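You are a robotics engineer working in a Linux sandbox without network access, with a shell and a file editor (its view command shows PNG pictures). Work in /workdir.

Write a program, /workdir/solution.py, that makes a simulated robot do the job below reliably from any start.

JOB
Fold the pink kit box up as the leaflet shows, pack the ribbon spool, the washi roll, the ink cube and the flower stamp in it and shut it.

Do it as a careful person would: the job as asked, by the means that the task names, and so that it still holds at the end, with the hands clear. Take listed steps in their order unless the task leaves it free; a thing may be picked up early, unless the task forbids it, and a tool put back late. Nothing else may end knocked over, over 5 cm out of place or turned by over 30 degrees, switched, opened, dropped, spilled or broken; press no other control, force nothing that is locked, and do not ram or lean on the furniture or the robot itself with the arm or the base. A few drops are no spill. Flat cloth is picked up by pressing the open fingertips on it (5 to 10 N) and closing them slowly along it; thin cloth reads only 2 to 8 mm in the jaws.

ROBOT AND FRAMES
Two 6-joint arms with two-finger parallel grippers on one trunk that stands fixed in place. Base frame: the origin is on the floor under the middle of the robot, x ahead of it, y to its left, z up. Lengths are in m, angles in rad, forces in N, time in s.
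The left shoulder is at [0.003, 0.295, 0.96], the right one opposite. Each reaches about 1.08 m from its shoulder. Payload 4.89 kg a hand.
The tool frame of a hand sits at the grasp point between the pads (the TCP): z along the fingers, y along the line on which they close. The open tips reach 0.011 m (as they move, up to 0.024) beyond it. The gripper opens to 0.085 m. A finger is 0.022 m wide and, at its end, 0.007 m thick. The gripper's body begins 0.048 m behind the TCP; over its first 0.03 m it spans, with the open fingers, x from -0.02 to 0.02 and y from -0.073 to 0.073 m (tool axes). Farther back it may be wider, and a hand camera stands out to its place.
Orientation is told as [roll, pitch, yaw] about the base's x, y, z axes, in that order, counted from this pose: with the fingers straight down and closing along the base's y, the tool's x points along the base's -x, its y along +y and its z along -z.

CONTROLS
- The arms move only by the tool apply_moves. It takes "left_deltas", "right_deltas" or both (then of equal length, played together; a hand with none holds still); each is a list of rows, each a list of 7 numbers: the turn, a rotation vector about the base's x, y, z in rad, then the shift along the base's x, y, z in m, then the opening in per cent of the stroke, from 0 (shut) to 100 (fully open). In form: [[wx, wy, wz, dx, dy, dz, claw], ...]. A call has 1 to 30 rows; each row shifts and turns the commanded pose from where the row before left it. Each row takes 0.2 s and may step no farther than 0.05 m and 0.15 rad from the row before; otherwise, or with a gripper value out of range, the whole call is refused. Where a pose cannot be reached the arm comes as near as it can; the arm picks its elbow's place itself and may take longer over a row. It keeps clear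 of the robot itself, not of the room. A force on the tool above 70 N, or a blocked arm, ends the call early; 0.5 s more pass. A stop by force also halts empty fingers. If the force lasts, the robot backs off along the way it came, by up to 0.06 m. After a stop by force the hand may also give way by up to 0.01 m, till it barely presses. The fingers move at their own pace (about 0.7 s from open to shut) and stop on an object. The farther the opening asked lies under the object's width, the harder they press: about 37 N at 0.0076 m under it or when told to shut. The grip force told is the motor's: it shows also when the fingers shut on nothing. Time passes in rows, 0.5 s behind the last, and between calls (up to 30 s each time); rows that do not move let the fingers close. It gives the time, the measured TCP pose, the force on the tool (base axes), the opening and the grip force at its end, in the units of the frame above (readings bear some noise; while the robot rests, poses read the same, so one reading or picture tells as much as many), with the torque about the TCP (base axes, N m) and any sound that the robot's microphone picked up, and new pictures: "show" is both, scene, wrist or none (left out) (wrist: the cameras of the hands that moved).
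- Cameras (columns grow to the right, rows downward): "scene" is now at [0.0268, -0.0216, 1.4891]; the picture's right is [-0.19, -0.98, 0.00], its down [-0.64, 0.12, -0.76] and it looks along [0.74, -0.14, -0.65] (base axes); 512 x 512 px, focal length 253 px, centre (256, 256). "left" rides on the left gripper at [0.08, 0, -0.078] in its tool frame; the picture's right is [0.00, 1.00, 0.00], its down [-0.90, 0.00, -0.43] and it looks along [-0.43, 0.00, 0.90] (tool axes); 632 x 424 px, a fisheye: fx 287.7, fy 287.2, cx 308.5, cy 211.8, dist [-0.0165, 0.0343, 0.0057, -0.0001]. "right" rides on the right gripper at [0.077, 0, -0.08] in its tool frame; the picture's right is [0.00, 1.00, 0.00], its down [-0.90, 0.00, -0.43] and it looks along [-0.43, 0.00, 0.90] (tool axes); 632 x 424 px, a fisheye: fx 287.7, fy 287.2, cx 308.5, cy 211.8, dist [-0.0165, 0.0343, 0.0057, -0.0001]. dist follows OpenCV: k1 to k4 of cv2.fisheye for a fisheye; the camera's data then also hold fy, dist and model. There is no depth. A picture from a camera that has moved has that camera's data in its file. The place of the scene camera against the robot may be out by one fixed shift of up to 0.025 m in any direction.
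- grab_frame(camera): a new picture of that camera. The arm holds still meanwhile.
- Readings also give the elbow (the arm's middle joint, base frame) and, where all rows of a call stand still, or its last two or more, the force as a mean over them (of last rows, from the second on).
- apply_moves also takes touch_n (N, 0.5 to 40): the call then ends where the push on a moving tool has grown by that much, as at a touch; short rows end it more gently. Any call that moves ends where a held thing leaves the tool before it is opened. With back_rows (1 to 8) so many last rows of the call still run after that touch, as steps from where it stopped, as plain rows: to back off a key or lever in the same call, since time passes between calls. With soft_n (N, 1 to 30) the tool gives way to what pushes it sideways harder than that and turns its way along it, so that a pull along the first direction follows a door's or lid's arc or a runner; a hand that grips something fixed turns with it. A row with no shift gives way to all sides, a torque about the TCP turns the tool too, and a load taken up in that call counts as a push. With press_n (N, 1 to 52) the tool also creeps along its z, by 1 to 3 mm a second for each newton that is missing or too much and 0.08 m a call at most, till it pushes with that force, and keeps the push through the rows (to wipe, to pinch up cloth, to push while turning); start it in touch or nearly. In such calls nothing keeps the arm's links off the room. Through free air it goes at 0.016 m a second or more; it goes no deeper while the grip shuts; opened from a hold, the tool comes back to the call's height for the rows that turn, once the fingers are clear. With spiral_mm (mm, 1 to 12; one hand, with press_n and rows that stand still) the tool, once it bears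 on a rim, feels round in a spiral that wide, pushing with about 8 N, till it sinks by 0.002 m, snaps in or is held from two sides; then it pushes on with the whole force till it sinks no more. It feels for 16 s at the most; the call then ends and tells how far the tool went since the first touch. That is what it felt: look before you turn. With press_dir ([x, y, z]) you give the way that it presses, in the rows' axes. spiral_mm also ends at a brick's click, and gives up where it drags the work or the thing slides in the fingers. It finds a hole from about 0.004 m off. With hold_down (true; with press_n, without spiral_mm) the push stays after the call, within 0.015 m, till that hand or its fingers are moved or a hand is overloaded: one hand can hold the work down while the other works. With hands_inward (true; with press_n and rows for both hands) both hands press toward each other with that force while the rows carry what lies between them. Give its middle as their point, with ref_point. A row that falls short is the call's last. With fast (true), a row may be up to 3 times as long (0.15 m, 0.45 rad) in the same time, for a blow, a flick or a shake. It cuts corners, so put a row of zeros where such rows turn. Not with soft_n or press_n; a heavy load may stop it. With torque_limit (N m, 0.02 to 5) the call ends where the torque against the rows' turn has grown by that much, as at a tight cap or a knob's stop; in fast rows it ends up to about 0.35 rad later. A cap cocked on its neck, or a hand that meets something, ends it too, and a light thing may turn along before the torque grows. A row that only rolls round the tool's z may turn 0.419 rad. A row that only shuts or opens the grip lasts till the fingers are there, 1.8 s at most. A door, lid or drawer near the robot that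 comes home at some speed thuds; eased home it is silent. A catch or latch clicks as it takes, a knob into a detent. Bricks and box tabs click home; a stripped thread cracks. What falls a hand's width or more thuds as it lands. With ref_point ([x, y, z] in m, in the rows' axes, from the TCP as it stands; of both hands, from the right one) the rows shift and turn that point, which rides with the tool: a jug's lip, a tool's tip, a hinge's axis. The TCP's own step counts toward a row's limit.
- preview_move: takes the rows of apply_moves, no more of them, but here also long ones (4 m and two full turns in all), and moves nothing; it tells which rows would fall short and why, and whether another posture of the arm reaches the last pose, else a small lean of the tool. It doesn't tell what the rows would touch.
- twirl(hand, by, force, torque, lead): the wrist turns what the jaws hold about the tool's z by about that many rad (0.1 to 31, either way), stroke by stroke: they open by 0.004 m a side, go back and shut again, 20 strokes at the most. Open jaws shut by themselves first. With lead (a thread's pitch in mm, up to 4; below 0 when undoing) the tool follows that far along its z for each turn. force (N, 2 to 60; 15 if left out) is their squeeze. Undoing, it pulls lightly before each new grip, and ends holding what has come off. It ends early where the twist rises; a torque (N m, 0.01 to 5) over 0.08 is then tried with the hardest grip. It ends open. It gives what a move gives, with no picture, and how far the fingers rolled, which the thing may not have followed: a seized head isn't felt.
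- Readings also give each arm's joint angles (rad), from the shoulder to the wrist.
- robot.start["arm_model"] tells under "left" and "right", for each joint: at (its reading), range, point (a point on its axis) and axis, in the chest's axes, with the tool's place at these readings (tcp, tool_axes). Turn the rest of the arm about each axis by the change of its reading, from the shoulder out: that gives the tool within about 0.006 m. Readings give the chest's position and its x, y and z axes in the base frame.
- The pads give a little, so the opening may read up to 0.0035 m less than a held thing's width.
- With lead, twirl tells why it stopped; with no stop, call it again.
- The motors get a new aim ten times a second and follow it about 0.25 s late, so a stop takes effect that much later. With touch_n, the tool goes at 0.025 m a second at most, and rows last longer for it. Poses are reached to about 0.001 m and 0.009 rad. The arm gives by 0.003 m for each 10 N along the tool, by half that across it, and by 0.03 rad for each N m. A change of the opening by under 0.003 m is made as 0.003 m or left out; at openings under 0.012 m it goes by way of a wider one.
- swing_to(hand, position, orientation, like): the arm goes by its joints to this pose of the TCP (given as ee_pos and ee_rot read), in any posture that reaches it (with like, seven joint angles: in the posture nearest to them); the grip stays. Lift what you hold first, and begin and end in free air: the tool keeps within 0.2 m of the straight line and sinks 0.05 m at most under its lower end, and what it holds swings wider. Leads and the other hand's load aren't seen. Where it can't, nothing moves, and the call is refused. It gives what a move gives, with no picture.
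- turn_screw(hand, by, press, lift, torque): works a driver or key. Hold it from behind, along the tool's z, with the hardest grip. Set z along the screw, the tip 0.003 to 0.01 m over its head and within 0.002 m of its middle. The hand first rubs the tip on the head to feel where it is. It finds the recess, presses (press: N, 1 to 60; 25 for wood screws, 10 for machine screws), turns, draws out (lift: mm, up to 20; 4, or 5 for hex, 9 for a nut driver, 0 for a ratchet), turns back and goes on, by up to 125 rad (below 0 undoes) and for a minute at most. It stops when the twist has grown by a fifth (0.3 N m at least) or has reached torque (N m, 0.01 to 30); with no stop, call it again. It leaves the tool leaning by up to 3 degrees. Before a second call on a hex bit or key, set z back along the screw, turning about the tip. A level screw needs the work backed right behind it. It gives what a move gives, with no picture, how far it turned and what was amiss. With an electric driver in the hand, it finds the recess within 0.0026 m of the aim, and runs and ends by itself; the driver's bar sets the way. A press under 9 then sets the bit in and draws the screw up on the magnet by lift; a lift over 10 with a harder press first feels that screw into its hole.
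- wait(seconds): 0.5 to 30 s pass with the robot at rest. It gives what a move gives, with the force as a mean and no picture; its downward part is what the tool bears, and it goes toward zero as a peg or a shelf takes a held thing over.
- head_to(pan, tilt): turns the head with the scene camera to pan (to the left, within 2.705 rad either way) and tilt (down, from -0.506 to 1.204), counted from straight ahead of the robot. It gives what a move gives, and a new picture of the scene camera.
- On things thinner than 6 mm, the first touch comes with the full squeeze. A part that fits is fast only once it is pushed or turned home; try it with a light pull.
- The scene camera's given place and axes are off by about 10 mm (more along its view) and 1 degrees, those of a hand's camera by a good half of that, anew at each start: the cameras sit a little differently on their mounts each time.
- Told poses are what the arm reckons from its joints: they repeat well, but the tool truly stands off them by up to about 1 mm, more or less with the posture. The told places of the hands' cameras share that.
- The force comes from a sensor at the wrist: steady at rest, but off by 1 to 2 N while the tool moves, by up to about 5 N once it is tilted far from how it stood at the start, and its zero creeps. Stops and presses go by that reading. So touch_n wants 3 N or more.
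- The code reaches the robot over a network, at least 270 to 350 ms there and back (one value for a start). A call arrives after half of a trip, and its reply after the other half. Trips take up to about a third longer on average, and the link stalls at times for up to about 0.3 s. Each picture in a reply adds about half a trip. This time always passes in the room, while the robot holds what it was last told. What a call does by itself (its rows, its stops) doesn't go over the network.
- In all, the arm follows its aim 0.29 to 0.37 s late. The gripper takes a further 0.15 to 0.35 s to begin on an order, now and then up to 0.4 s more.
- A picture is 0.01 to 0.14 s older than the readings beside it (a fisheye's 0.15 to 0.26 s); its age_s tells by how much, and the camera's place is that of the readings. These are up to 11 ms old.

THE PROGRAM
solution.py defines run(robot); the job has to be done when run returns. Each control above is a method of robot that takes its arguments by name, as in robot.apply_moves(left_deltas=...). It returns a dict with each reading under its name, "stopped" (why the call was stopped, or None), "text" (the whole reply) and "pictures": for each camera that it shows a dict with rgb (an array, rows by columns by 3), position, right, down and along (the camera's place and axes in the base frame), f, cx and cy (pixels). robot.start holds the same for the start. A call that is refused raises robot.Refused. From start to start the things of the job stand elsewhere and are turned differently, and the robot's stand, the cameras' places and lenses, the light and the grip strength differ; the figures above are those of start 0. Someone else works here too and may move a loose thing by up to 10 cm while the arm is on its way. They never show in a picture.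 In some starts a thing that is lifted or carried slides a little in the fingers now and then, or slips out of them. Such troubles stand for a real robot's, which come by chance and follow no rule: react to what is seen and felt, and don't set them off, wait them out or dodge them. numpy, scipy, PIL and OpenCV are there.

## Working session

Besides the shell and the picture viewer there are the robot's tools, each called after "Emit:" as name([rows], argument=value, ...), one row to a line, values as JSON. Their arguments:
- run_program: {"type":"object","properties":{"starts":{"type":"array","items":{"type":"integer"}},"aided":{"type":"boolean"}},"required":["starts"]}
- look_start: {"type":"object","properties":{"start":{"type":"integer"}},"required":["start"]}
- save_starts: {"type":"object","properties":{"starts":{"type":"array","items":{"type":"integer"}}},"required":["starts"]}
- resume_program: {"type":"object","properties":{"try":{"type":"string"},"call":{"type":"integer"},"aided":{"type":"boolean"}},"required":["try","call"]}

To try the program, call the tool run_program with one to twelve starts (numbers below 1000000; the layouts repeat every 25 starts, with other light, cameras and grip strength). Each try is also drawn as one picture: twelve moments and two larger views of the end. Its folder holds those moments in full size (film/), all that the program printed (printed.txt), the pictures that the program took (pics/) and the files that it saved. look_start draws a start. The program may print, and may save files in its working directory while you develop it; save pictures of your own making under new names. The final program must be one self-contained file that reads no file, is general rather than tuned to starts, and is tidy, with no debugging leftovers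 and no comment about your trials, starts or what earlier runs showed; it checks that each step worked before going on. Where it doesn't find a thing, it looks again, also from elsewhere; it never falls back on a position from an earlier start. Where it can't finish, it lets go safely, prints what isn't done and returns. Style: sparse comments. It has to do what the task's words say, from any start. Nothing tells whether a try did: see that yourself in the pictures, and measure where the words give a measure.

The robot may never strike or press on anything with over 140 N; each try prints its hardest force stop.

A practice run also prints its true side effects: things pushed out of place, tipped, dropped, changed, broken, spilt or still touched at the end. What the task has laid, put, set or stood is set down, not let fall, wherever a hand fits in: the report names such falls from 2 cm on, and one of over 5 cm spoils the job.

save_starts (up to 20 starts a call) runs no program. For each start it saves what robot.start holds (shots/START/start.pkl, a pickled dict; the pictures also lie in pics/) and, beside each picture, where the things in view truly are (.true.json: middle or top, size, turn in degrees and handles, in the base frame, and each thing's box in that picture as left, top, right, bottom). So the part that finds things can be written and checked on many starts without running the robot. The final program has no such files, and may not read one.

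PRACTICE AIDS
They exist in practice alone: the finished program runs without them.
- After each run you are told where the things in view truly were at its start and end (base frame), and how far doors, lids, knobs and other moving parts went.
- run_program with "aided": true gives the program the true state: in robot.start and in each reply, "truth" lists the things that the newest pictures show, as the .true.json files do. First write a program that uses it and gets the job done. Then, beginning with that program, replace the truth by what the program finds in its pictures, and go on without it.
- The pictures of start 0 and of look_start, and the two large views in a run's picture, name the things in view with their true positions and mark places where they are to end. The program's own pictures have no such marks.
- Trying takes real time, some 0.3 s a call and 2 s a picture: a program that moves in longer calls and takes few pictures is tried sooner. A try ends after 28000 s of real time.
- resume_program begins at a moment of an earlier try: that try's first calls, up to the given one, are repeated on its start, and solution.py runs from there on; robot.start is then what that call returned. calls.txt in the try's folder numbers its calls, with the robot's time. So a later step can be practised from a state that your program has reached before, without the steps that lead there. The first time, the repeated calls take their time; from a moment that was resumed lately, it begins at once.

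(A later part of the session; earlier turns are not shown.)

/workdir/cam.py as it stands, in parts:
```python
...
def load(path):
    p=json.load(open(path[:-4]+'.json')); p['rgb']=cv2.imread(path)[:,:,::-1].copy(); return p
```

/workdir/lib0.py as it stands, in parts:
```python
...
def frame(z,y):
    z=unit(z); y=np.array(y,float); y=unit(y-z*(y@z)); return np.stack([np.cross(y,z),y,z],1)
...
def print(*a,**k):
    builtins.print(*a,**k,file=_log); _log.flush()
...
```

View /workdir/all_scene.png

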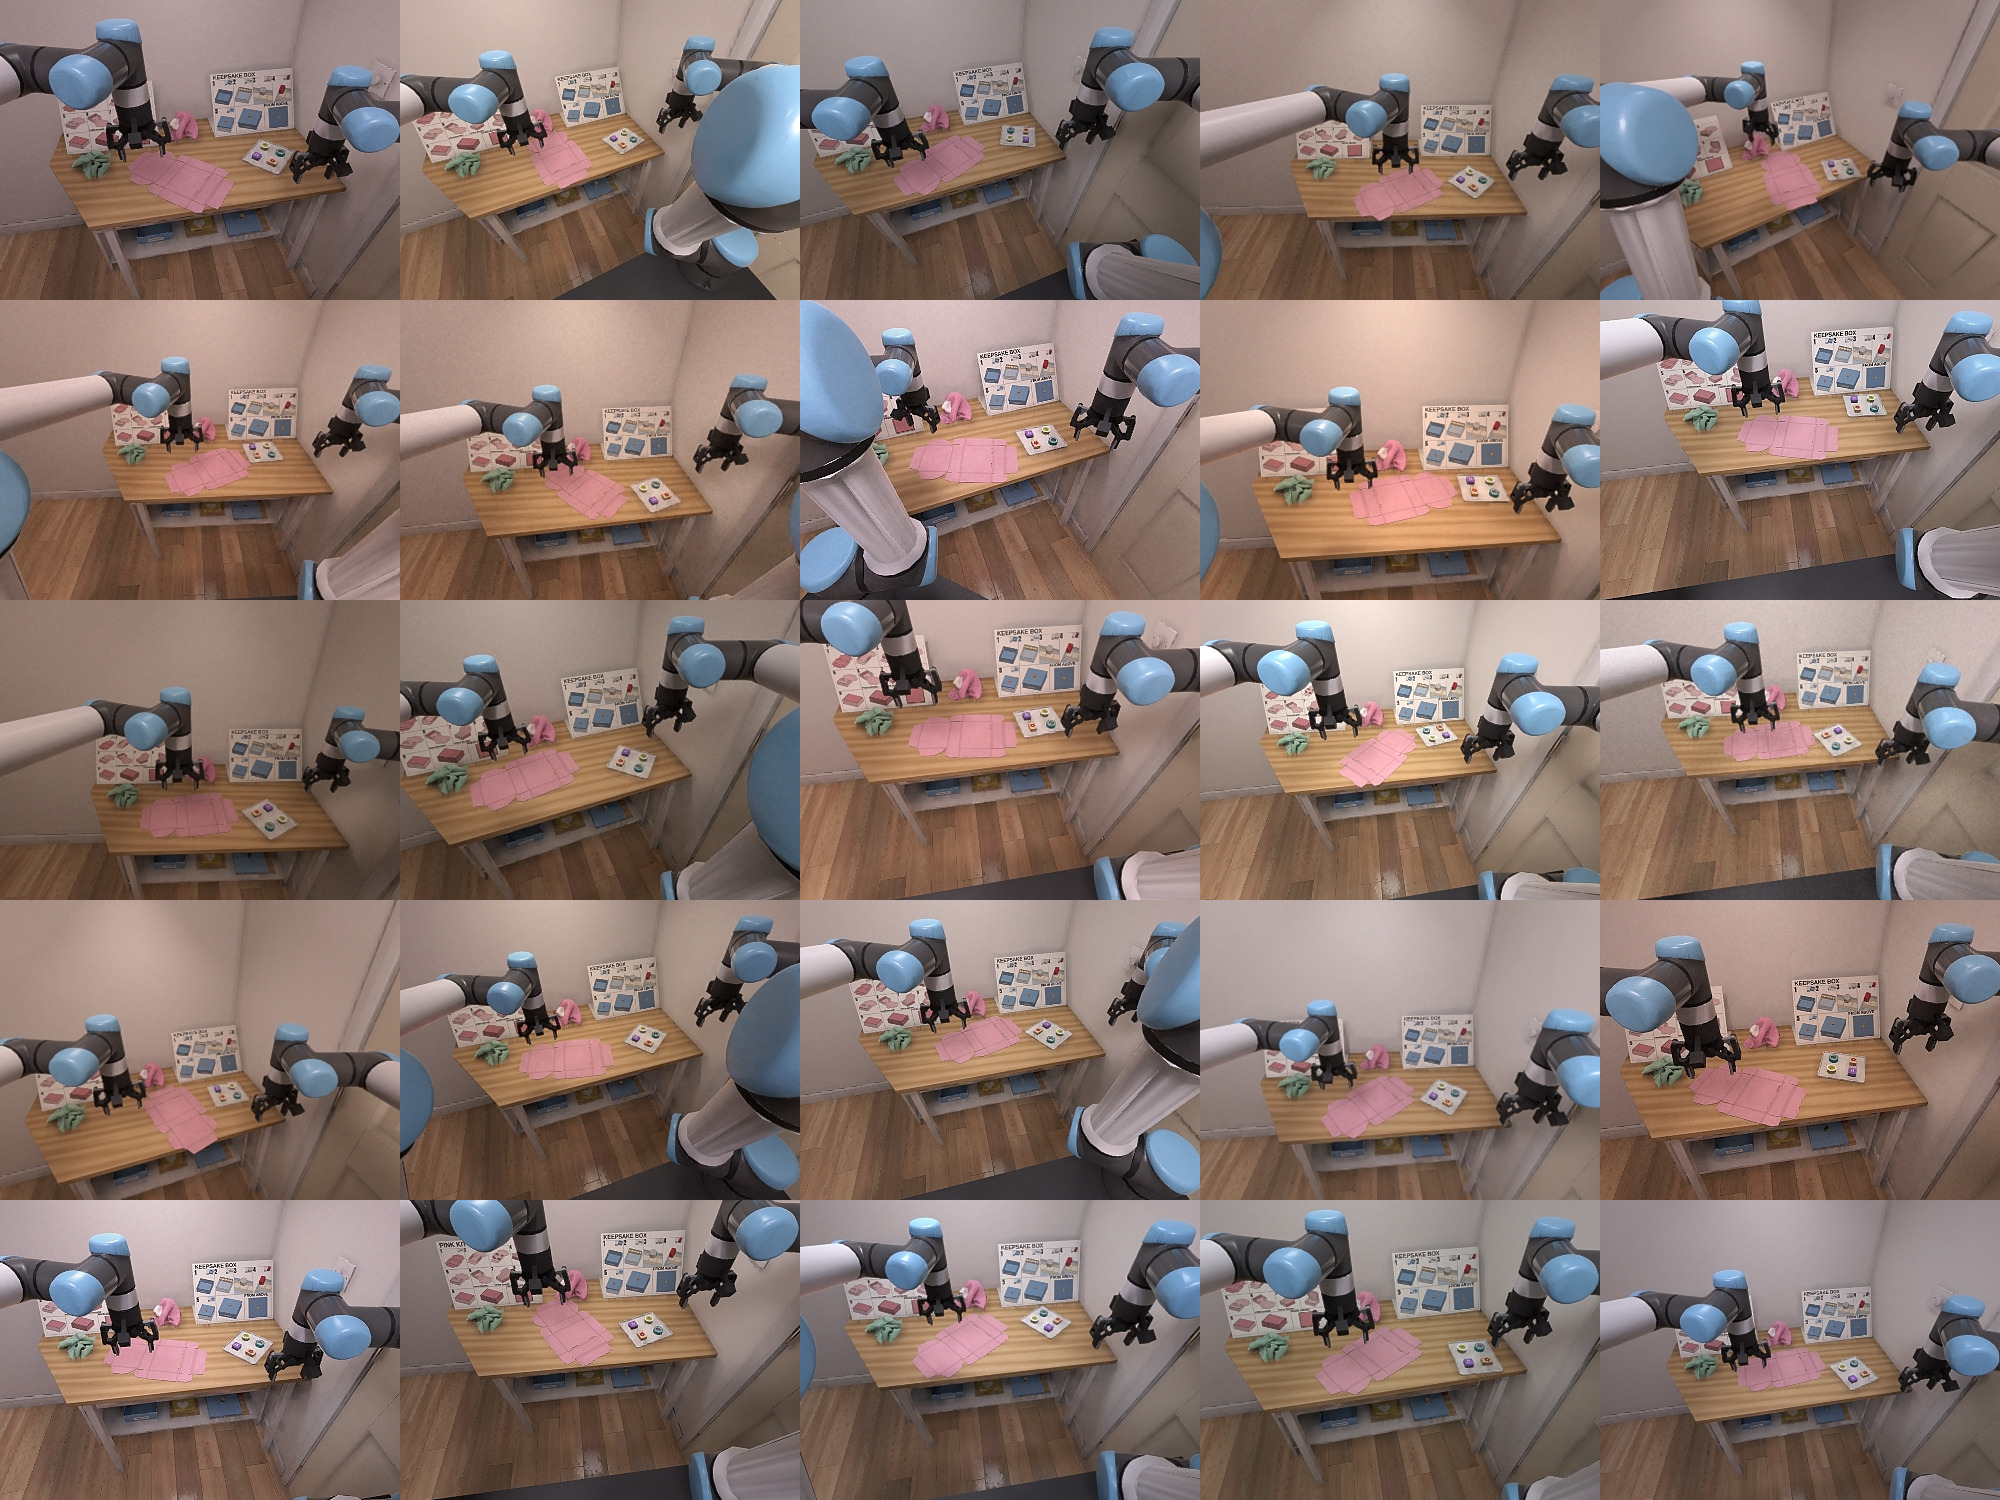

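```bash
cd /workdir; mkdir -p src; cat > src/10_kin.py <<'EOF'
import numpy as np
import cv2
from scipy import ndimage
from scipy.optimize import least_squares
from scipy.spatial.transform import Rotation

X, Y, Z = np.eye(3)
MM = 0.001
HANDS = ("left", "right")
OTHER = {"left": "right", "right": "left"}
DOWN = np.diag([-1.0, 1.0, -1.0])
rad = np.radians


def unit(v):
    v = np.asarray(v, float)
    return v / np.linalg.norm(v)


def turn(axis, angle):
    return Rotation.from_rotvec(np.asarray(axis, float) * angle).as_matrix()


def wrap(angle):
    return (angle + np.pi) % (2 * np.pi) - np.pi


def heading(angle):
    return np.array([np.cos(angle), np.sin(angle), 0.0])


def attitude(yaw, lean=(0.0, 0.0)):
    """Tool axes: fingers down, turned by yaw, then the wrist leant along the vector `lean` (rad)."""
    return turn([-lean[1], lean[0], 0.0], 1.0) @ turn(Z, yaw) @ DOWN


def yaw_and_lean(axes):
    up = -axes[:, 2]
    size = np.hypot(up[0], up[1])
    lean = up[:2] / max(size, 1e-9) * np.arctan2(size, up[2])
    level = turn([lean[1], -lean[0], 0.0], 1.0) @ axes
    return np.arctan2(-level[0, 1], level[1, 1]), lean


# ---------------------------------------------------------------- arm and hand model

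JOINT_LOW = rad([-170, -95, 2, -66, 10, -175])
JOINT_HIGH = rad([170, 112, 164, 273, 170, 175])
SHOULDER = np.array([0.06, 0.42, 0.96])
UPPER_ARM, FOREARM, SIDE_STEP, WRIST_STEP, HAND_LENGTH = 0.425, 0.392, 0.134, 0.1, 0.242


def arm_posture(hand, point, axes):
    """Joint angles, spare reach and link balls (centre, radius) for a tool pose; None if out of reach."""
    mirror = np.array([1.0, 1.0 if hand == "left" else -1.0, 1.0])
    tool_x, tool_z = axes[:, 0] * mirror, axes[:, 2] * mirror
    wrist = point * mirror - HAND_LENGTH * tool_z - SHOULDER
    radius = np.hypot(wrist[0], wrist[1])
    if radius < 0.25:
        return None
    q1 = -np.arctan2(wrist[1], wrist[0]) - np.arcsin(SIDE_STEP / radius)
    ahead, across = heading(-q1), heading(np.pi / 2 - q1)
    pitch = np.arctan2(-tool_z @ ahead, -tool_z[2])
    step = ahead * np.cos(pitch) - Z * np.sin(pitch)
    knuckle = wrist - WRIST_STEP * step
    u, v = knuckle @ ahead, knuckle[2]
    spare = UPPER_ARM + FOREARM - np.hypot(u, v)
    if spare <= 0:
        return None
    q3 = np.arccos((u * u + v * v - UPPER_ARM**2 - FOREARM**2) / (2 * UPPER_ARM * FOREARM))
    q2 = np.arctan2(u, v) - np.arctan2(FOREARM * np.sin(q3), UPPER_ARM + FOREARM * np.cos(q3))
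    q6 = np.arctan2(np.cross(tool_z, step) @ tool_x, -step @ tool_x)
    joints = np.array([q1, q2, q3, q2 + q3 - pitch, np.arccos(-tool_z @ across), q6])
    elbow = UPPER_ARM * (ahead * np.sin(q2) + Z * np.cos(q2))
    outer = knuckle + SIDE_STEP * across
    links = [(elbow - 0.19 * across, elbow + 0.03 * across, 0.065, 4), (elbow, outer, 0.05, 9),
             (outer + 0.025 * across, knuckle, 0.045, 5), (knuckle - 0.025 * step, wrist, 0.045, 5),
             (wrist - 0.025 * tool_z, wrist + 0.16 * tool_z, 0.041, 8)]
    balls = np.vstack([np.c_[(np.linspace(a, b, n) + SHOULDER) * mirror, np.full(n, r)] for a, b, r, n in links])
    return joints, spare, balls


def finger_joint(width):
    y = 37.0 - (85.4 - width) / 2
    return 13.2 + y, np.sqrt(57.5**2 - y * y) - 77.5


def tip_depth(width):
    """How far (mm) the fingertips lie beyond the tool point at this opening (mm)."""
    return finger_joint(width)[1] + 44.5


def hand_balls(width):
    """The gripper and its camera as balls (centre, radius) in the tool frame."""
    y, z = finger_joint(width)
    shut = 1 - width / 85.0
    crank = np.array([62.0 - 6.5 * shut**2, -87.6 + 23.8 * shut])
    bars = [((width / 2 + 4, z + 40.5), (width / 2 + 4, z + 11), 7, 4, 6),
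            ((width / 2 + 8, z + 35), (y + 14, z), 4, 6, 5), ((y + 18, z - 6.5), crank, 6, 7, 5),
            ((y, z), (13.2, -77.5), 12, 7, 5), (crank, (30.6, -83.5), 6, 7, 3)]
    balls = [(sx * x, sy * b, c, r) for a, e, x, r, n in bars for b, c in np.linspace(a, e, n)
             for sx in (-1, 1) for sy in (-1, 1)]
    balls += [(0, 0, -68, 22), (78, 0, -84, 21), (52, 0, -90, 14), (-44, 0, -84, 17)]
    return np.array(balls) * MM


def body_balls(hand, point, axes, width):
    posture = arm_posture(hand, point, axes)
    if posture is None:
        return None
    balls = hand_balls(width)
    return np.vstack([posture[2], np.c_[balls[:, :3] @ axes.T + point, balls[:, 3]]])


def gap(a, b):
    squared = (a[:, :3] ** 2).sum(1)[:, None] + (b[:, :3] ** 2).sum(1) - 2 * a[:, :3] @ b[:, :3].T
    return (np.sqrt(np.maximum(squared, 0)) - a[:, 3:] - b[:, 3]).min()

EOF
cat > t1.py <<'EOF'
exec(open('src/10_kin.py').read())
import pickle,json
np.set_printoptions(suppress=True,precision=3)
for i in range(25):
    s=pickle.load(open(f'shots/{i}/start.pkl','rb'))
    e=[]
    for h in HANDS:
        R=Rotation.from_euler('xyz',s[h+'_ee_rot']).as_matrix()@DOWN
        q=arm_posture(h,np.array(s[h+'_ee_pos']),R)[0]
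        e.append(np.abs(q-np.delete(s[h+'_joint angles'],2)).max())
    T={}
    for c in ('scene','left','right'):
        for t in json.load(open(f'shots/{i}/pics/000_{c}.true.json'))['things']: T[t['name']]=t
    b=T['pink kit box']; tr=T['goods tray']
    print(i,np.array(e),b['centre'][:2],b['yaw'],'tray',tr['centre'][:2],tr['yaw'])
print([round(tip_depth(w),1) for w in (0,20,40,60,85)])
EOF
python3 t1.py; tail -5 runs/008_start1/calls.txt
```

```text
0 [0.001 0.001] [0.78, -0.091] -40.0 tray [0.863, -0.466] -136.0
1 [0.002 0.001] [0.742, -0.148] -82.0 tray [0.752, -0.53] -165.0
17 39.1 s apply_moves
18 45.1 s wait
19 45.4 s grab_frame
20 61.5 s wait
21 61.8 s grab_frameTraceback (most recent call last):
  File "/workdir/t1.py", line 14, in <module>
    b=T['pink kit box']; tr=T['goods tray']
                            ~^^^^^^^^^^^^^^
KeyError: 'goods tray'
```

```bash
cd /workdir; sed -i "s/tr=T\['goods tray'\]/tr=T.get('goods tray',dict(centre=[0,0],yaw=0))/" t1.py; python3 t1.py
```

```text
0 [0.001 0.001] [0.78, -0.091] -40.0 tray [0.863, -0.466] -136.0
1 [0.002 0.001] [0.742, -0.148] -82.0 tray [0.752, -0.53] -165.0
2 [0.001 0.001] [0.82, -0.044] 25.0 tray [0, 0] 0
3 [0.001 0.002] [0.798, -0.074] 26.0 tray [0, 0] 0
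4 [0.001 0.001] [0.754, 0.279] -53.0 tray [0, 0] 0
5 [0.001 0.002] [0.772, -0.118] 23.0 tray [0, 0] 0
6 [0.001 0.001] [0.765, -0.106] -47.0 tray [0.708, -0.412] -74.0
7 [0.001 0.001] [0.639, 0.4] 23.0 tray [0, 0] 0
8 [0.002 0.   ] [0.832, -0.053] -168.0 tray [0, 0] 0
9 [0.001 0.001] [0.721, -0.096] -16.0 tray [0, 0] 0
10 [0.001 0.002] [0.774, -0.039] 6.0 tray [0.728, -0.355] 118.0
11 [0.001 0.001] [0.816, -0.057] 9.0 tray [0, 0] 0
12 [0.001 0.001] [0.76, -0.028] -8.0 tray [0.797, -0.312] -174.0
13 [0.001 0.001] [0.778, -0.013] -136.0 tray [0, 0] 0
14 [0.001 0.001] [0.814, -0.035] 4.0 tray [0, 0] 0
15 [0.002 0.001] [0.816, -0.147] 107.0 tray [0, 0] 0
16 [0.001 0.001] [0.744, -0.14] -11.0 tray [0, 0] 0
17 [0.002 0.001] [0.838, -0.164] 17.0 tray [0.771, -0.474] 120.0
18 [0.001 0.001] [0.833, -0.022] 35.0 tray [0, 0] 0
19 [0.001 0.002] [0.769, 0.025] -27.0 tray [0, 0] 0
20 [0.002 0.002] [0.817, -0.006] -15.0 tray [0, 0] 0
21 [0.    0.002] [0.757, -0.007] -60.0 tray [0.752, -0.324] -161.0
22 [0.001 0.001] [0.804, 0.008] 36.0 tray [0, 0] 0
23 [0.001 0.001] [0.84, -0.102] 31.0 tray [0.732, -0.466] -93.0
24 [0.001 0.001] [0.831, -0.104] 7.0 tray [0.726, -0.407] -73.0
[np.float64(24.2), np.float64(24.3), np.float64(22.7), np.float64(19.1), np.float64(11.2)]
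```

```bash
cd /workdir; cat > src/20_card.py <<'EOF'

# ---------------------------------------------------------------- the kit box (mm; x to a side, y to the lid)

CARD = 2.8
HALF = CARD / 2
WALL = 48.2


def both(half):
    return half + [(-x, y) for x, y in reversed(half)]


def flipped(side, outline):
    return [(side * x, y) for x, y in outline]


# name: (parent, a point of its crease, the way it lies out from the crease, flat outline)
PANELS = {
    "base": (None, (0, 0), Y, both([(81.6, -66.6), (81.6, 66.6)])),
    "front": ("base", (0, -66.6), -Y, both([(83, -114.9), (83, -66.6)])),
    "top": ("front", (0, -114.9), -Y, both([(78, -121.6), (78, -114.9)])),
    "inner": ("top", (0, -121.6), -Y, both([(76, -169), (76, -121.6)])),
    "back": ("base", (0, 66.6), Y, both([(82.5, 66.6), (82.5, 114.7)])),
    "lid": ("back", (0, 114.7), Y, both([(77, 114.7), (77, 237.6)])),
    "flap": ("lid", (0, 237.6), Y, both([(72, 237.6), (61, 277)])),
}
for _s in (-1, 1):
    PANELS["side", _s] = ("base", (81.6 * _s, 0), X * _s,
                          flipped(_s, [(81.6, -63.4), (129.8, -63.4), (129.8, 63.4), (81.6, 63.4)]))
    PANELS["front ear", _s] = (("side", _s), (0, -63.4), -Y,
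                               flipped(_s, [(84, -63.4), (84, -121.4), (115, -121.4), (129, -107), (129, -63.4)]))
    PANELS["back ear", _s] = (("side", _s), (0, 63.4), Y,
                              flipped(_s, [(84, 63.4), (84, 117), (115, 117), (129, 103), (129, 63.4)]))
    PANELS["wing", _s] = ("lid", (77 * _s, 0), X * _s,
                          flipped(_s, [(77, 120), (95, 128), (110, 148), (117, 167), (117, 217), (77, 230)]))


def panel_frames(folds):
    """Rotation and shift that take each panel from the flat blank to its folded place."""
    frames = {"base": (np.eye(3), np.zeros(3))}
    for name, (parent, (x, y), out, _) in list(PANELS.items())[1:]:
        crease = np.array([x, y, HALF])
        fold = turn(np.cross(out, Z), rad(folds.get(name, 0.0)))
        rotation, shift = frames[parent]
        frames[name] = rotation @ fold, rotation @ (crease - fold @ crease) + shift
    return frames


def panel_grid(outline, pitch=9.0):
    corners = np.array(outline, np.float32)
    low, high = corners.min(0), corners.max(0)
    xs, ys = (np.linspace(a, b, int((b - a) / pitch) + 2) for a, b in zip(low, high))
    return np.array([(x, y, HALF) for x in xs for y in ys
                     if cv2.pointPolygonTest(corners, (float(x), float(y)), True) > -2])


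GRIDS = {name: panel_grid(panel[3]) for name, panel in PANELS.items()}


class Box:
    """Where the box stands and how far (degrees) each crease is believed to be folded."""

    def __init__(self, place, yaw):
        self.place, self.yaw, self.folds = np.array(place, float), yaw, {}

    def world(self, points):
        return np.asarray(points, float) @ turn(Z, self.yaw).T * MM + self.place

    def local(self, points):
        return (np.asarray(points) - self.place) @ turn(Z, self.yaw) / MM

    def pose(self, point, yaw, lean=(0, 0), width=0.0, finger=0):
        """Tool pose with the tip of one finger (finger = -1, 1) or the middle of both at a point of the box."""
        axes = turn(Z, self.yaw) @ attitude(yaw, lean)
        tip = np.array([0, finger * width / 2, tip_depth(width)]) * MM
        return self.world(point) - axes @ tip, axes, width

    def balls(self, changes=None):
        """The panels that stand off the table, as small balls."""
        frames = panel_frames({**self.folds, **(changes or {})})
        points = np.vstack([GRIDS[name] @ r.T + t for name, (r, t) in frames.items()])
        points = np.vstack([points[points[:, 2] > 6], [0, 0, -1000]])
        return np.c_[self.world(points), np.full(len(points), 2 * MM)]

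EOF
cat > src/30_motion.py <<'EOF'

# ---------------------------------------------------------------- moving the hands

class Failed(Exception):
    pass


def between(a, b, share):
    spin = Rotation.from_matrix(b[1] @ a[1].T).as_rotvec()
    return a[0] + share * (b[0] - a[0]), turn(spin, share) @ a[1], b[2]


def shifted(pose, step, width=None):
    return pose[0] + step, pose[1], pose[2] if width is None else width


def ease(hand, pose):
    """Room left to the arm's limits, scaled like a clearance in m; negative when out of reach."""
    posture = arm_posture(hand, pose[0], pose[1])
    if posture is None:
        return -1.0
    joints, spare, _ = posture
    return min(1.5 * (spare - 0.003), 0.15 * min((joints - JOINT_LOW).min(), (JOINT_HIGH - joints).min()) - 0.006)


class Arms:
    def __init__(self, robot):
        self.robot = robot
        self.state = dict(robot.start)
        self.aim = {hand: self.measured(hand) for hand in HANDS}

    def call(self, name, **arguments):
        reply = getattr(self.robot, name)(**arguments)
        self.state.update(reply)
        return reply

    def measured(self, hand):
        axes = Rotation.from_euler("xyz", self.state[hand + "_ee_rot"]).as_matrix() @ DOWN
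        return np.array(self.state[hand + "_ee_pos"]), axes, min(self.opening(hand), 85.0)

    def opening(self, hand):
        return self.state[hand + "_gripper_width"] / MM

    def force(self, hand):
        return np.array(self.state[hand + "_wrist_force"])

    def balls(self, hand):
        return body_balls(hand, *self.aim[hand])

    def rows(self, hand, way, pace):
        """Cuts a list of poses into rows of at most `pace` mm."""
        way = [self.aim[hand]] + list(way)
        costs = [max(np.linalg.norm(b[0] - a[0]) / MM / pace,
                     Rotation.from_matrix(b[1] @ a[1].T).magnitude() / 0.13, 1e-3) for a, b in zip(way, way[1:])]
        poses = [way[0]]
        for a, b, cost in zip(way, way[1:], costs):
            count = int(np.ceil(cost))
            poses += [between(a, b, (i + 1) / count) for i in range(count)]
        return [[*Rotation.from_matrix(b[1] @ a[1].T).as_rotvec().tolist(), *(b[0] - a[0]).tolist(),
                 float(np.clip(b[2] / 0.85, 0, 100))] for a, b in zip(poses, poses[1:])]

    def move(self, hand, way, pace=45.0, show="none", **options):
        """Runs one hand through the poses; gives the reason if it was stopped on the way."""
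        rows = self.rows(hand, way, pace)
        for i in range(0, len(rows), 30):
            last = i + 30 >= len(rows)
            reply = self.call("apply_moves", **{hand + "_deltas": rows[i:i + 30]},
                              show=show if last else "none", **options)
            if reply["stopped"]:
                break
        settled = reply["stopped"] or "press_n" in options
        self.aim[hand] = self.measured(hand)[:2] + (way[-1][2],) if settled else way[-1]
        return reply["stopped"]

    def route(self, hand, goal, obstacles, floor):
        """A way through free air: out of the present pose, across, and into the goal."""
        start = self.aim[hand]
        (yaw0, lean0), (yaw1, lean1) = yaw_and_lean(start[1]), yaw_and_lean(goal[1])
        roll = arm_posture(hand, *goal[:2])[0][5] - arm_posture(hand, *start[:2])[0][5]
        roll *= 1 if hand == "left" else -1
        spin = roll + wrap(yaw1 - yaw0 - roll)
        other = self.balls(OTHER[hand])

        def room(pose):
            if ease(hand, pose) < -0.002:
                return -1.0
            balls = body_balls(hand, *pose)
            return min(gap(balls, other) - 0.005, gap(balls, obstacles))

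        need = min(0.012, room(start) - 0.003, room(goal) - 0.003)
        home = SHOULDER * [1, 1 if hand == "left" else -1, 1]
        inward = unit((home - (start[0] + goal[0]) / 2) * [1, 1, 0])
        best, best_room = None, -0.004
        for height, bow, axial in [(h, b, a) for b in (0.0, 0.08, 0.18) for h in (0.06, 0.11, 0.17, 0.25)
                                   for a in (False, True)]:
            ends = []
            for point, axes, _ in (start, goal):
                up = -axes[:, 2] if axial else Z
                ends.append(point + up * max(floor + height - point[2], 0) / max(up[2], 0.5))
            count = int(max(np.linalg.norm(ends[1] - ends[0]) + 2 * bow, 0.01) / 0.04 + 1)
            count = max(count, int(np.hypot(spin, np.linalg.norm(lean1 - lean0)) / 0.125) + 1)
            way = [(ends[0] + s * (ends[1] - ends[0]) + inward * bow * np.sin(np.pi * s),
                    attitude(yaw0 + s * spin, lean0 + s * (lean1 - lean0)), goal[2] if s else start[2])
                   for s in np.linspace(0, 1, count + 1)] + [goal]
            probes = [between(start, way[0], s) for s in (0.25, 0.5, 0.75)] + way[:-1]
            probes += [between(way[-2], goal, s) for s in (0.25, 0.5, 0.75)]
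            least = 1.0
            for pose in probes:
                least = min(least, room(pose))
                if least <= best_room:
                    break
            if least >= need:
                return way
            if least > best_room:
                best, best_room = way, least
        return best

EOF
cat > src/40_job.py <<'EOF'

# ---------------------------------------------------------------- the job

def ring(degrees):
    return np.cos(rad(degrees)), np.sin(rad(degrees))


def finger_yaw(direction, finger):
    """The tool yaw that puts this finger (-1, 1) on the side of the given direction."""
    return np.arctan2(-finger * direction[0], finger * direction[1])


class Job:
    def __init__(self, robot):
        self.arms = Arms(robot)
        self.box = None
        self.holder = None

    # -- getting about

    def park(self, hand):
        side = 1 if hand == "left" else -1
        yaw, _ = yaw_and_lean(self.arms.aim[hand][1])
        point = np.array([0.55, 0.3 * side, 0.95])
        goals = [(point, attitude(yaw + a), self.arms.aim[hand][2]) for a in (0, 0.6, -0.6)]
        self.travel(hand, max(goals, key=lambda goal: min(ease(hand, goal), 0.02)), make_room=False)

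    def travel(self, hand, goal, make_room=True, show="none"):
        if self.holder == hand:
            self.holder = None
        way = self.arms.route(hand, goal, self.box.balls(), self.box.place[2])
        if way is None and make_room and self.holder is None:
            self.park(OTHER[hand])
            return self.travel(hand, goal, False, show)
        if way is None:
            raise Failed(f"no free way for the {hand} hand")
        stopped = self.arms.move(hand, way, show=show)
        if stopped and "left the tool" in stopped:
            return self.travel(hand, goal, make_room, show)
        if stopped:
            raise Failed(f"the {hand} hand was stopped on its way: {stopped}")

    def hold_options(self, hand, spots, card):
        options = []
        for x, y in spots:
            for bearing in rad(np.arange(0, 360, 30)):
                for size in (0.3, 0.55, 0.8):
                    for twist in rad([0, 180, 40, -40, 140, -140]):
                        pose = self.box.pose((x, y, CARD + 2 + 11 * np.sin(size)), bearing + twist,
                                             size * heading(bearing)[:2])
                        score = min(ease(hand, pose), ease(hand, shifted(pose, 0.04 * Z)))
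                        if score > 0:
                            balls = body_balls(hand, *pose)
                            far = np.linalg.norm(balls[:, :3] - pose[0], axis=1) > 0.06
                            low = (balls[far, 2] - balls[far, 3]).min() - self.box.place[2] - 0.015
                            options.append((min(score, low), pose, balls))
        return sorted(options, key=lambda option: -option[0])

    def arrange(self, works, spots, states):
        """Picks a working hand and path, and has the other hand hold the card down clear of them."""
        card = np.unique(np.vstack([self.box.balls(state) for state in [{}] + states]).round(4), axis=0)
        holds, plans = {}, []
        for hand, cost, path, data in works:
            score = min(0.02, min(ease(hand, pose) for pose in path))
            if score > 0:
                plans.append((score, hand, cost, path, data))
        best = (0.0, None)
        for score, hand, cost, path, data in sorted(plans, key=lambda plan: plan[2] - plan[0]):
            if score - cost <= best[0]:
                break
            other = OTHER[hand]
            swept = np.vstack([body_balls(hand, *pose) for pose in path])
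            if self.holder == other and any(np.hypot(*(self.held_at - spot)) < 1 for spot in spots):
                balls = self.arms.balls(other)
                room = min(score, gap(balls, swept) - 0.008, gap(balls, card) + 0.006)
                if room - cost > best[0]:
                    best = (room - cost, hand, data, None)
            if other not in holds:
                holds[other] = [(min(s, gap(balls, card) + 0.004), pose, balls)
                                for s, pose, balls in self.hold_options(other, spots, card) if s > 0]
            for own, pose, balls in holds[other]:
                change = 0.008 + 0.001 * Rotation.from_matrix(pose[1] @ self.arms.aim[other][1].T).magnitude()
                if min(own, score) - cost - change > best[0]:
                    room = min(own, score, gap(balls, swept) - 0.008) - cost - change
                    if room > best[0]:
                        best = (room, hand, data, pose)
        if best[1] is None:
            raise Failed("the hands cannot both get at the card")
        _, hand, data, hold = best
        LOG('plan', hand, data, round(best[0], 4), hold and (self.box.local(hold[0]).round(), np.round(yaw_and_lean(hold[1])[0], 2), yaw_and_lean(hold[1])[1].round(2)))
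        if hold is not None:
            self.hold_down(OTHER[hand], hold)
            tip = self.box.local(hold[0] + hold[1][:, 2] * tip_depth(0) * MM)[:2]
            self.held_at = tip
        return hand, data

    def hold_down(self, hand, pose, force=28):
        if self.holder:
            self.arms.move(self.holder, [shifted(self.arms.aim[self.holder], 0.012 * Z)])
            self.holder = None
        self.travel(hand, shifted(pose, 0.003 * Z))
        self.arms.move(hand, [self.arms.aim[hand]], press_n=force, hold_down=True, press_dir=[0, 0, -1])
        if self.arms.force(hand)[2] < force / 2:
            raise Failed("the hand does not bear on the card")
        self.holder = hand

    # -- folding

    def edge_pose(self, crease, out, finger, reach, height, width=60.0):
        """One finger outside a panel, the tip of its pad `reach` out from the crease and `height` up."""
        return self.box.pose(crease + out * reach + Z * height, finger_yaw(out, finger), 0.09 * out[:2], width, finger)

    def lift_edge(self, hand, at, length, bite, angle):
        """Presses a pad on the edge of a flat panel and takes the panel up by friction."""
        arms = self.arms
        self.travel(hand, at(length + 6, 5))
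        arms.move(hand, [at(length + 6, -4)], pace=0.7, touch_n=3)
        level = (arms.measured(hand)[0] - at(length + 6, 0)[0])[2] / MM - 0.6
        REP(self, hand, 'touch %.1f' % level)
        arms.move(hand, [at(length - bite, level)], pace=3)
        REP(self, hand, 'in')
        arc = [at((length - bite) * c, level + (length - bite + 1) * s) for c, s in map(ring, np.arange(5, angle + 1, 5))]
        arms.move(hand, arc, pace=9, show=SHOW)
        REP(self, hand, 'arc')
        return level

    def crease(self, name, stations, length, spots):
        """Folds a flat panel right over, so that it springs back upright."""
        _, (x, y), out, _ = PANELS[name]
        along = np.abs(np.cross(out, Z))
        radius = 0.6 * length

        def fold_over(at):
            return [at(radius * c + HALF * s, HALF + radius * s - HALF * c) for c, s in map(ring, range(90, 181, 15))]

        works = []
        for hand in HANDS:
            for finger in (-1, 1):
                for rank, station in enumerate(stations):
                    point = np.array([x, y, 0.0]) + along * station
                    at = lambda r, z, p=point, f=finger: self.edge_pose(p, out, f, r, z)
                    path = [at(length + 6, 0), at(length + 6, 70), at(0, 45), at(-radius, 4), at(-radius, 70)]
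                    works.append((hand, 0.001 * rank, path, (point, finger)))
        hand, (point, finger) = self.arrange(works, spots, [{name: a} for a in (90, 130, 170)])
        at = lambda r, z: self.edge_pose(point, out, finger, r, z)
        self.lift_edge(hand, at, length, 6.5, 65)
        for pose in fold_over(at)[::2] if STEPWISE else []:
            self.arms.move(hand, [pose], pace=8, show=SHOW); REP(self, hand, 'over')
        if not STEPWISE:
            self.arms.move(hand, fold_over(at), pace=8, show=SHOW); REP(self, hand, 'over')
        if WAIT: self.arms.call('wait', seconds=WAIT); REP(self, hand, 'waited')
        back = [at((radius + 3) * c + 4 * s, 4 + (radius + 3) * s) for c, s in map(ring, (160, 135, 110, 90))]
        self.arms.move(hand, back + [at(16, 36), at(16, 62)], pace=15, show=SHOW); REP(self, hand, 'free')
        self.box.folds[name] = 90

    def fold_ear(self, name, spots):
        kind, side = name
        end = -1 if kind == "front ear" else 1
        hinge = np.array([81.6 * side, 63.4 * end, 0.0])

        def at(angle, yaw, slack=0.0, height=24.0):
            c, s = ring(angle)
            along, normal = np.array([-side * s, end * c, 0]), np.array([side * c, end * s, 0])
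            size = 11 * abs(normal @ heading(yaw)) + 13 * abs(normal @ heading(yaw + np.pi / 2))
            return self.box.pose(hinge + 31 * along + (HALF + size + slack) * normal + height * Z, yaw)

        works = [(hand, 0.0, [at(0, yaw, 12), at(0, yaw, 12, 60), at(90, yaw), at(135, yaw), at(180, yaw)], yaw)
                 for hand in HANDS for yaw in rad([0, 90, 180, 270])]
        hand, yaw = self.arrange(works, spots, [{name: a} for a in (45, 90, 135)])
        self.travel(hand, at(0, yaw, 12))
        self.arms.move(hand, [at(a, yaw) for a in range(0, 91, 15)], pace=12, show=SHOW); REP(self, hand, 'ear90')
        self.arms.move(hand, [at(a, yaw) for a in range(105, 181, 15)] + [at(180, yaw, -2)], pace=12, show=SHOW); REP(self, hand, 'ear180')
        self.arms.move(hand, [at(a, yaw, 2) for a in range(165, 70, -15)] + [at(70, yaw, 3, 60)], pace=20, show=SHOW); REP(self, hand, 'free')
        self.box.folds[name] = 90

    def roll_front(self, spots):
        """Raises the front wall, rolls its upper half over the ears and pinches the tabs home."""
        arms = self.arms
        crease, length = np.array([0, -66.6, 0]), 102.4

        def straddle(finger, y, z, width=32.0):
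            return self.box.pose((0, y, z), finger_yaw(-Y, finger), width=width, finger=-finger)

        works = []
        for hand in HANDS:
            for finger in (-1, 1):
                path = [self.edge_pose(crease, -Y, finger, r, z) for r, z in ((length + 6, 0), (50, 80), (0, 115))]
                path += [straddle(finger, y, z) for y, z in ((-170, 55), (-41, 80), (-41, 14))]
                works.append((hand, 0.0, path, finger))
        hand, finger = self.arrange(works, spots, [{"front": 90, "top": a, "inner": a} for a in (20, 45, 65)])
        at = lambda r, z: self.edge_pose(crease, -Y, finger, r, z)
        self.lift_edge(hand, at, length, 4.5, 60)
        arms.move(hand, [at(25, 86), at(-8, 84)], pace=10, show=SHOW); REP(self, hand, 'up')
        arms.move(hand, [at(40, 80), at(95, 62), at(95, 95)], pace=20, show=SHOW); REP(self, hand, 'free')
        on = lambda y, z, w=32.0: straddle(finger, y, z, w)
        arms.move(hand, [on(-178, 100), on(-178, 45)], pace=30)
        arms.move(hand, [on(-155, 48), on(-125, 70), on(-100, 79), on(-78, 80)], pace=10, show=SHOW); REP(self, hand, 'up2')
        arms.move(hand, [on(-62, 76), on(-50, 67), on(-42, 57), on(-41, 50)], pace=6, show=SHOW); REP(self, hand, 'level')
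        arms.move(hand, [on(-41, 32)], pace=5, show=SHOW); REP(self, hand, 'down')
        arms.move(hand, [on(-42, 15)], pace=5, show=SHOW); REP(self, hand, 'down')
        for w in (24, 16):
            arms.move(hand, [on(-70 + w, 15, w)], pace=3, show=SHOW); REP(self, hand, 'close')
        arms.move(hand, [on(-63.3, 15, 0)] * 3, pace=3, show=SHOW); REP(self, hand, 'pinch')
        arms.move(hand, [self.box.pose((0, -63.3, 15), finger_yaw(-Y, finger), width=30)] * 3, show=SHOW); REP(self, hand, 'open')
        arms.move(hand, [shifted(arms.aim[hand], 0.06 * Z)], show=SHOW); REP(self, hand, 'free')
        self.box.folds.update(front=90, top=90, inner=90)

EOF
cat > src/90_dev.py <<'EOF'

import os, re, builtins, traceback, time as _time
np.set_printoptions(suppress=True, linewidth=200)
_m = re.search(r'start(\d+)', os.getcwd()); START = int(_m.group(1)) if _m else -1
_log = open('log.txt', 'w')
def LOG(*a):
    builtins.print(*a, file=_log); _log.flush()
SHOW = 'wrist'; STEPWISE = False; WAIT = 0
TRUTH = {}; NCALL = [0]
_SHORT = {'left side': 'Ls', 'right side': 'Rs', 'left front ear': 'Lfe', 'right front ear': 'Rfe', 'left back ear': 'Lbe', 'right back ear': 'Rbe', 'front wall': 'fr', 'wall top': 'top', 'inner wall': 'in', 'back wall': 'bk', 'lid': 'lid', 'lid flap': 'flap', 'left lid wing': 'Lw', 'right lid wing': 'Rw'}
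def _truth(r):
    t = r.get('truth') or []
    t = t['things'] if isinstance(t, dict) else t
    return {x['name']: x for x in t}
_call = Arms.call
def _logged(self, name, **k):
    r = _call(self, name, **k); NCALL[0] += 1
    self.fresh = _truth(r) if r.get('pictures') else {}
    TRUTH.update(self.fresh)
    if r.get('stopped'): LOG('   STOP', r['stopped'][:90])
    for l in r.get('text', '').split('\n'):
        if re.search('sound|heard|click|thud|short|clear of', l): LOG('   TXT', l[:150])
    return r
Arms.call = _logged
def REP(job, hand, tag):
    a = job.arms; b = job.box; m = a.measured(hand)
    fr = getattr(a, 'fresh', {})
    ang = ' '.join('%s=%.0f' % (_SHORT.get(k[13:], k[13:]), v['now']) for k, v in fr.items() if k.startswith('pink kit') and abs(v.get('now', 0)) > 0.5)
    B = fr.get('pink kit box'); d = ''
    if B: d = 'box %s %.0f t%s' % (b.local(B['centre']).round(1), np.degrees(wrap(rad(B['yaw']) - b.yaw)), B.get('tilt'))
    LOG('#%d t%.0f %s %s tcp%s e%s F%s w%.0f |' % (NCALL[0], a.state['time'], hand[0], tag, b.local(m[0]).round(), ((m[0] - a.aim[hand][0]) @ turn(Z, b.yaw) / MM).round(1), (a.force(hand) @ turn(Z, b.yaw)).round(1), a.opening(hand)), ang, d)
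def true_box(job):
    B = TRUTH['pink kit box']
    folds = job.box.folds if job.box else {}
    job.box = Box(B['centre'][:2] + [0.74], rad(B['yaw'])); job.box.folds = folds
def run(robot):
    TRUTH.update(_truth(robot.start))
    job = Job(robot)
    try: experiment(job)
    except Exception: LOG(traceback.format_exc())

EOF
cat > ex/f1.py <<'EOF'
def experiment(job):
    global STEPWISE, WAIT
    true_box(job)
    base=[(0,45),(0,-45),(0,0)]
    STEPWISE = True
    job.crease(("side",-1),(0,-30,30),WALL,base)
    STEPWISE = False
    if START==12: WAIT=20
    job.crease(("side",1),(0,-30,30),WALL,base)
    spots=base+[(0,95),(0,150),(0,-95),(0,-140)]
    for k in ("front ear","back ear"):
        for s in (-1,1): job.fold_ear((k,s),spots)
    job.roll_front([(0,45),(0,25),(-35,30),(35,30)])
EOF
cat > mk.sh <<'EOF'
#!/bin/bash
cd /workdir; cat src/*.py ex/$1.py > solution.py
EOF
cat > fake.py <<'EOF'
"""Kinematic stand-in for the robot: checks that a plan runs through."""
import sys,os,pickle,json,numpy as np
from scipy.spatial.transform import Rotation
class Fake:
    class Refused(Exception): pass
    def __init__(s,n,G):
        s.G=G; s.start=pickle.load(open(f'/workdir/shots/{n%25}/start.pkl','rb'))
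        T={}
        for c in ('scene','left','right'):
            for t in json.load(open(f'/workdir/shots/{n%25}/pics/000_{c}.true.json'))['things']: T[t['name']]=t
        s.start['truth']=list(T.values()); s.st=dict(s.start); s.st['pictures']={}; s.st['text']=''
    def apply_moves(s,left_deltas=None,right_deltas=None,show='none',**k):
        s.st['stopped']=None
        for h,rows in (('left',left_deltas),('right',right_deltas)):
            if not rows: continue
            p=np.array(s.st[h+'_ee_pos']); R=Rotation.from_euler('xyz',s.st[h+'_ee_rot'])
            assert len(rows)<=30
            for r in rows:
                assert np.linalg.norm(r[:3])<=.15 and np.linalg.norm(r[3:6])<=.05,r
                p=p+r[3:6]; R=Rotation.from_rotvec(r[:3])*R
                if s.G['ease'](h,(p,R.as_matrix()@s.G['DOWN']))<-0.0045: s.G['LOG']('   FAKE unreachable',h,p.round(3))
            if 'touch_n' in k: p=p+[0,0,0.004]; s.st['stopped']='touch'
            if 'press_n' in k: p=p-[0,0,0.005]
            s.st[h+'_wrist_force']=[0,0,k.get('press_n',0)]
            s.st[h+'_ee_pos']=list(p); s.st[h+'_ee_rot']=list(R.as_euler('xyz')); s.st[h+'_gripper_width']=rows[-1][6]*0.00085
            n=len(rows)
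        s.st['time']+=n*0.2+0.9
        return dict(s.st)
    def wait(s,seconds): s.st['time']+=seconds; return dict(s.st)
    def grab_frame(s,camera): return dict(s.st)
if __name__=='__main__':
    for n in map(int,sys.argv[1:]):
        d=f'/tmp/fake_start{n}'; os.makedirs(d,exist_ok=True); os.chdir(d)
        G={}; exec(compile(open('/workdir/solution.py').read(),'solution.py','exec'),G)
        G['run'](Fake(n,G))
EOF
./mk.sh f1; time python3 fake.py 12 9 16 10; for n in 12 9 16 10; do echo == $n; grep -v '^#' /tmp/fake_start$n/log.txt | grep -v 'STOP touch'; tail -1 /tmp/fake_start$n/log.txt; done
```

```text
== 12
plan right (array([-81.6, -30. ,   0. ]), 1) 0.0104 (array([ 6., 56., 31.]), np.float64(0.21), array([0.34, 0.43]))
plan right (array([ 81.6, -30. ,   0. ]), -1) 0.0094 (array([-6., 56., 31.]), np.float64(-1.19), array([-0.21,  0.51]))
plan right 1.5707963267948966 0.02 None
plan right 0.0 0.02 None
plan right 1.5707963267948966 0.012 (array([ -6., 161.,  31.]), np.float64(-1.19), array([-0.21,  0.51]))
plan left 0.0 0.0117 (array([  -0., -102.,   31.]), np.float64(1.43), array([-0.04, -0.3 ]))
plan right -1 0.0017 (array([-0., 38., 31.]), np.float64(-1.71), array([0.08, 0.54]))
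#62 t162 r free tcp[  0. -63.  99.] e[0. 0. 0.] F[0. 0. 0.] w30 |  
== 9
plan right (array([-81.6, -30. ,   0. ]), 1) 0.0104 (array([ 6., 56., 31.]), np.float64(0.07), array([0.4 , 0.38]))
plan right (array([ 81.6, -30. ,   0. ]), -1) 0.0094 (array([-6., 56., 31.]), np.float64(-1.33), array([-0.13,  0.53]))
plan right 1.5707963267948966 0.02 None
plan right 0.0 0.02 None
plan right 1.5707963267948966 0.012 (array([ -6., 161.,  31.]), np.float64(-1.33), array([-0.13,  0.53]))
plan right 0.0 0.02 None
plan right -1 0.0028 (array([-0., 38., 31.]), np.float64(-1.85), array([0.15, 0.53]))
#58 t134 r free tcp[  0. -63.  99.] e[0. 0. 0.] F[0. 0. 0.] w30 |  
== 16
plan right (array([-81.6, -30. ,   0. ]), 1) 0.0104 (array([ 6., 56., 31.]), np.float64(0.16), array([0.36, 0.42]))
plan right (array([ 81.6, -30. ,   0. ]), -1) 0.0094 (array([-6., 56., 31.]), np.float64(-1.24), array([-0.18,  0.52]))
plan right 1.5707963267948966 0.02 None
plan right 0.0 0.02 None
plan right 1.5707963267948966 0.012 (array([ -6., 161.,  31.]), np.float64(-1.24), array([-0.18,  0.52]))
plan right 0.0 0.02 None
plan right -1 0.0028 (array([ 0., 38., 31.]), np.float64(-1.76), array([0.1 , 0.54]))
#58 t134 r free tcp[  0. -63.  99.] e[0. 0. 0.] F[0. 0. 0.] w30 |  
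== 10
plan right (array([-81.6, -30. ,   0. ]), 1) 0.0103 (array([ 6., 56., 31.]), np.float64(0.45), array([0.22, 0.5 ]))
Traceback (most recent call last):
  File "solution.py", line 565, in run
    try: experiment(job)
         ~~~~~~~~~~^^^^^
  File "solution.py", line 576, in experiment
    job.crease(("side",1),(0,-30,30),WALL,base)
    ~~~~~~~~~~^^^^^^^^^^^^^^^^^^^^^^^^^^^^^^^^^
  File "solution.py", line 463, in crease
    hand, (point, finger) = self.arrange(works, spots, [{name: a} for a in (90, 130, 170)])
                            ~~~~~~~~~~~~^^^^^^^^^^^^^^^^^^^^^^^^^^^^^^^^^^^^^^^^^^^^^^^^^^^
  File "solution.py", line 407, in arrange
    raise Failed("the hands cannot both get at the card")
Failed: the hands cannot both get at the card


real	1m25.767s
user	1m14.104s
sys	0m10.793s
```

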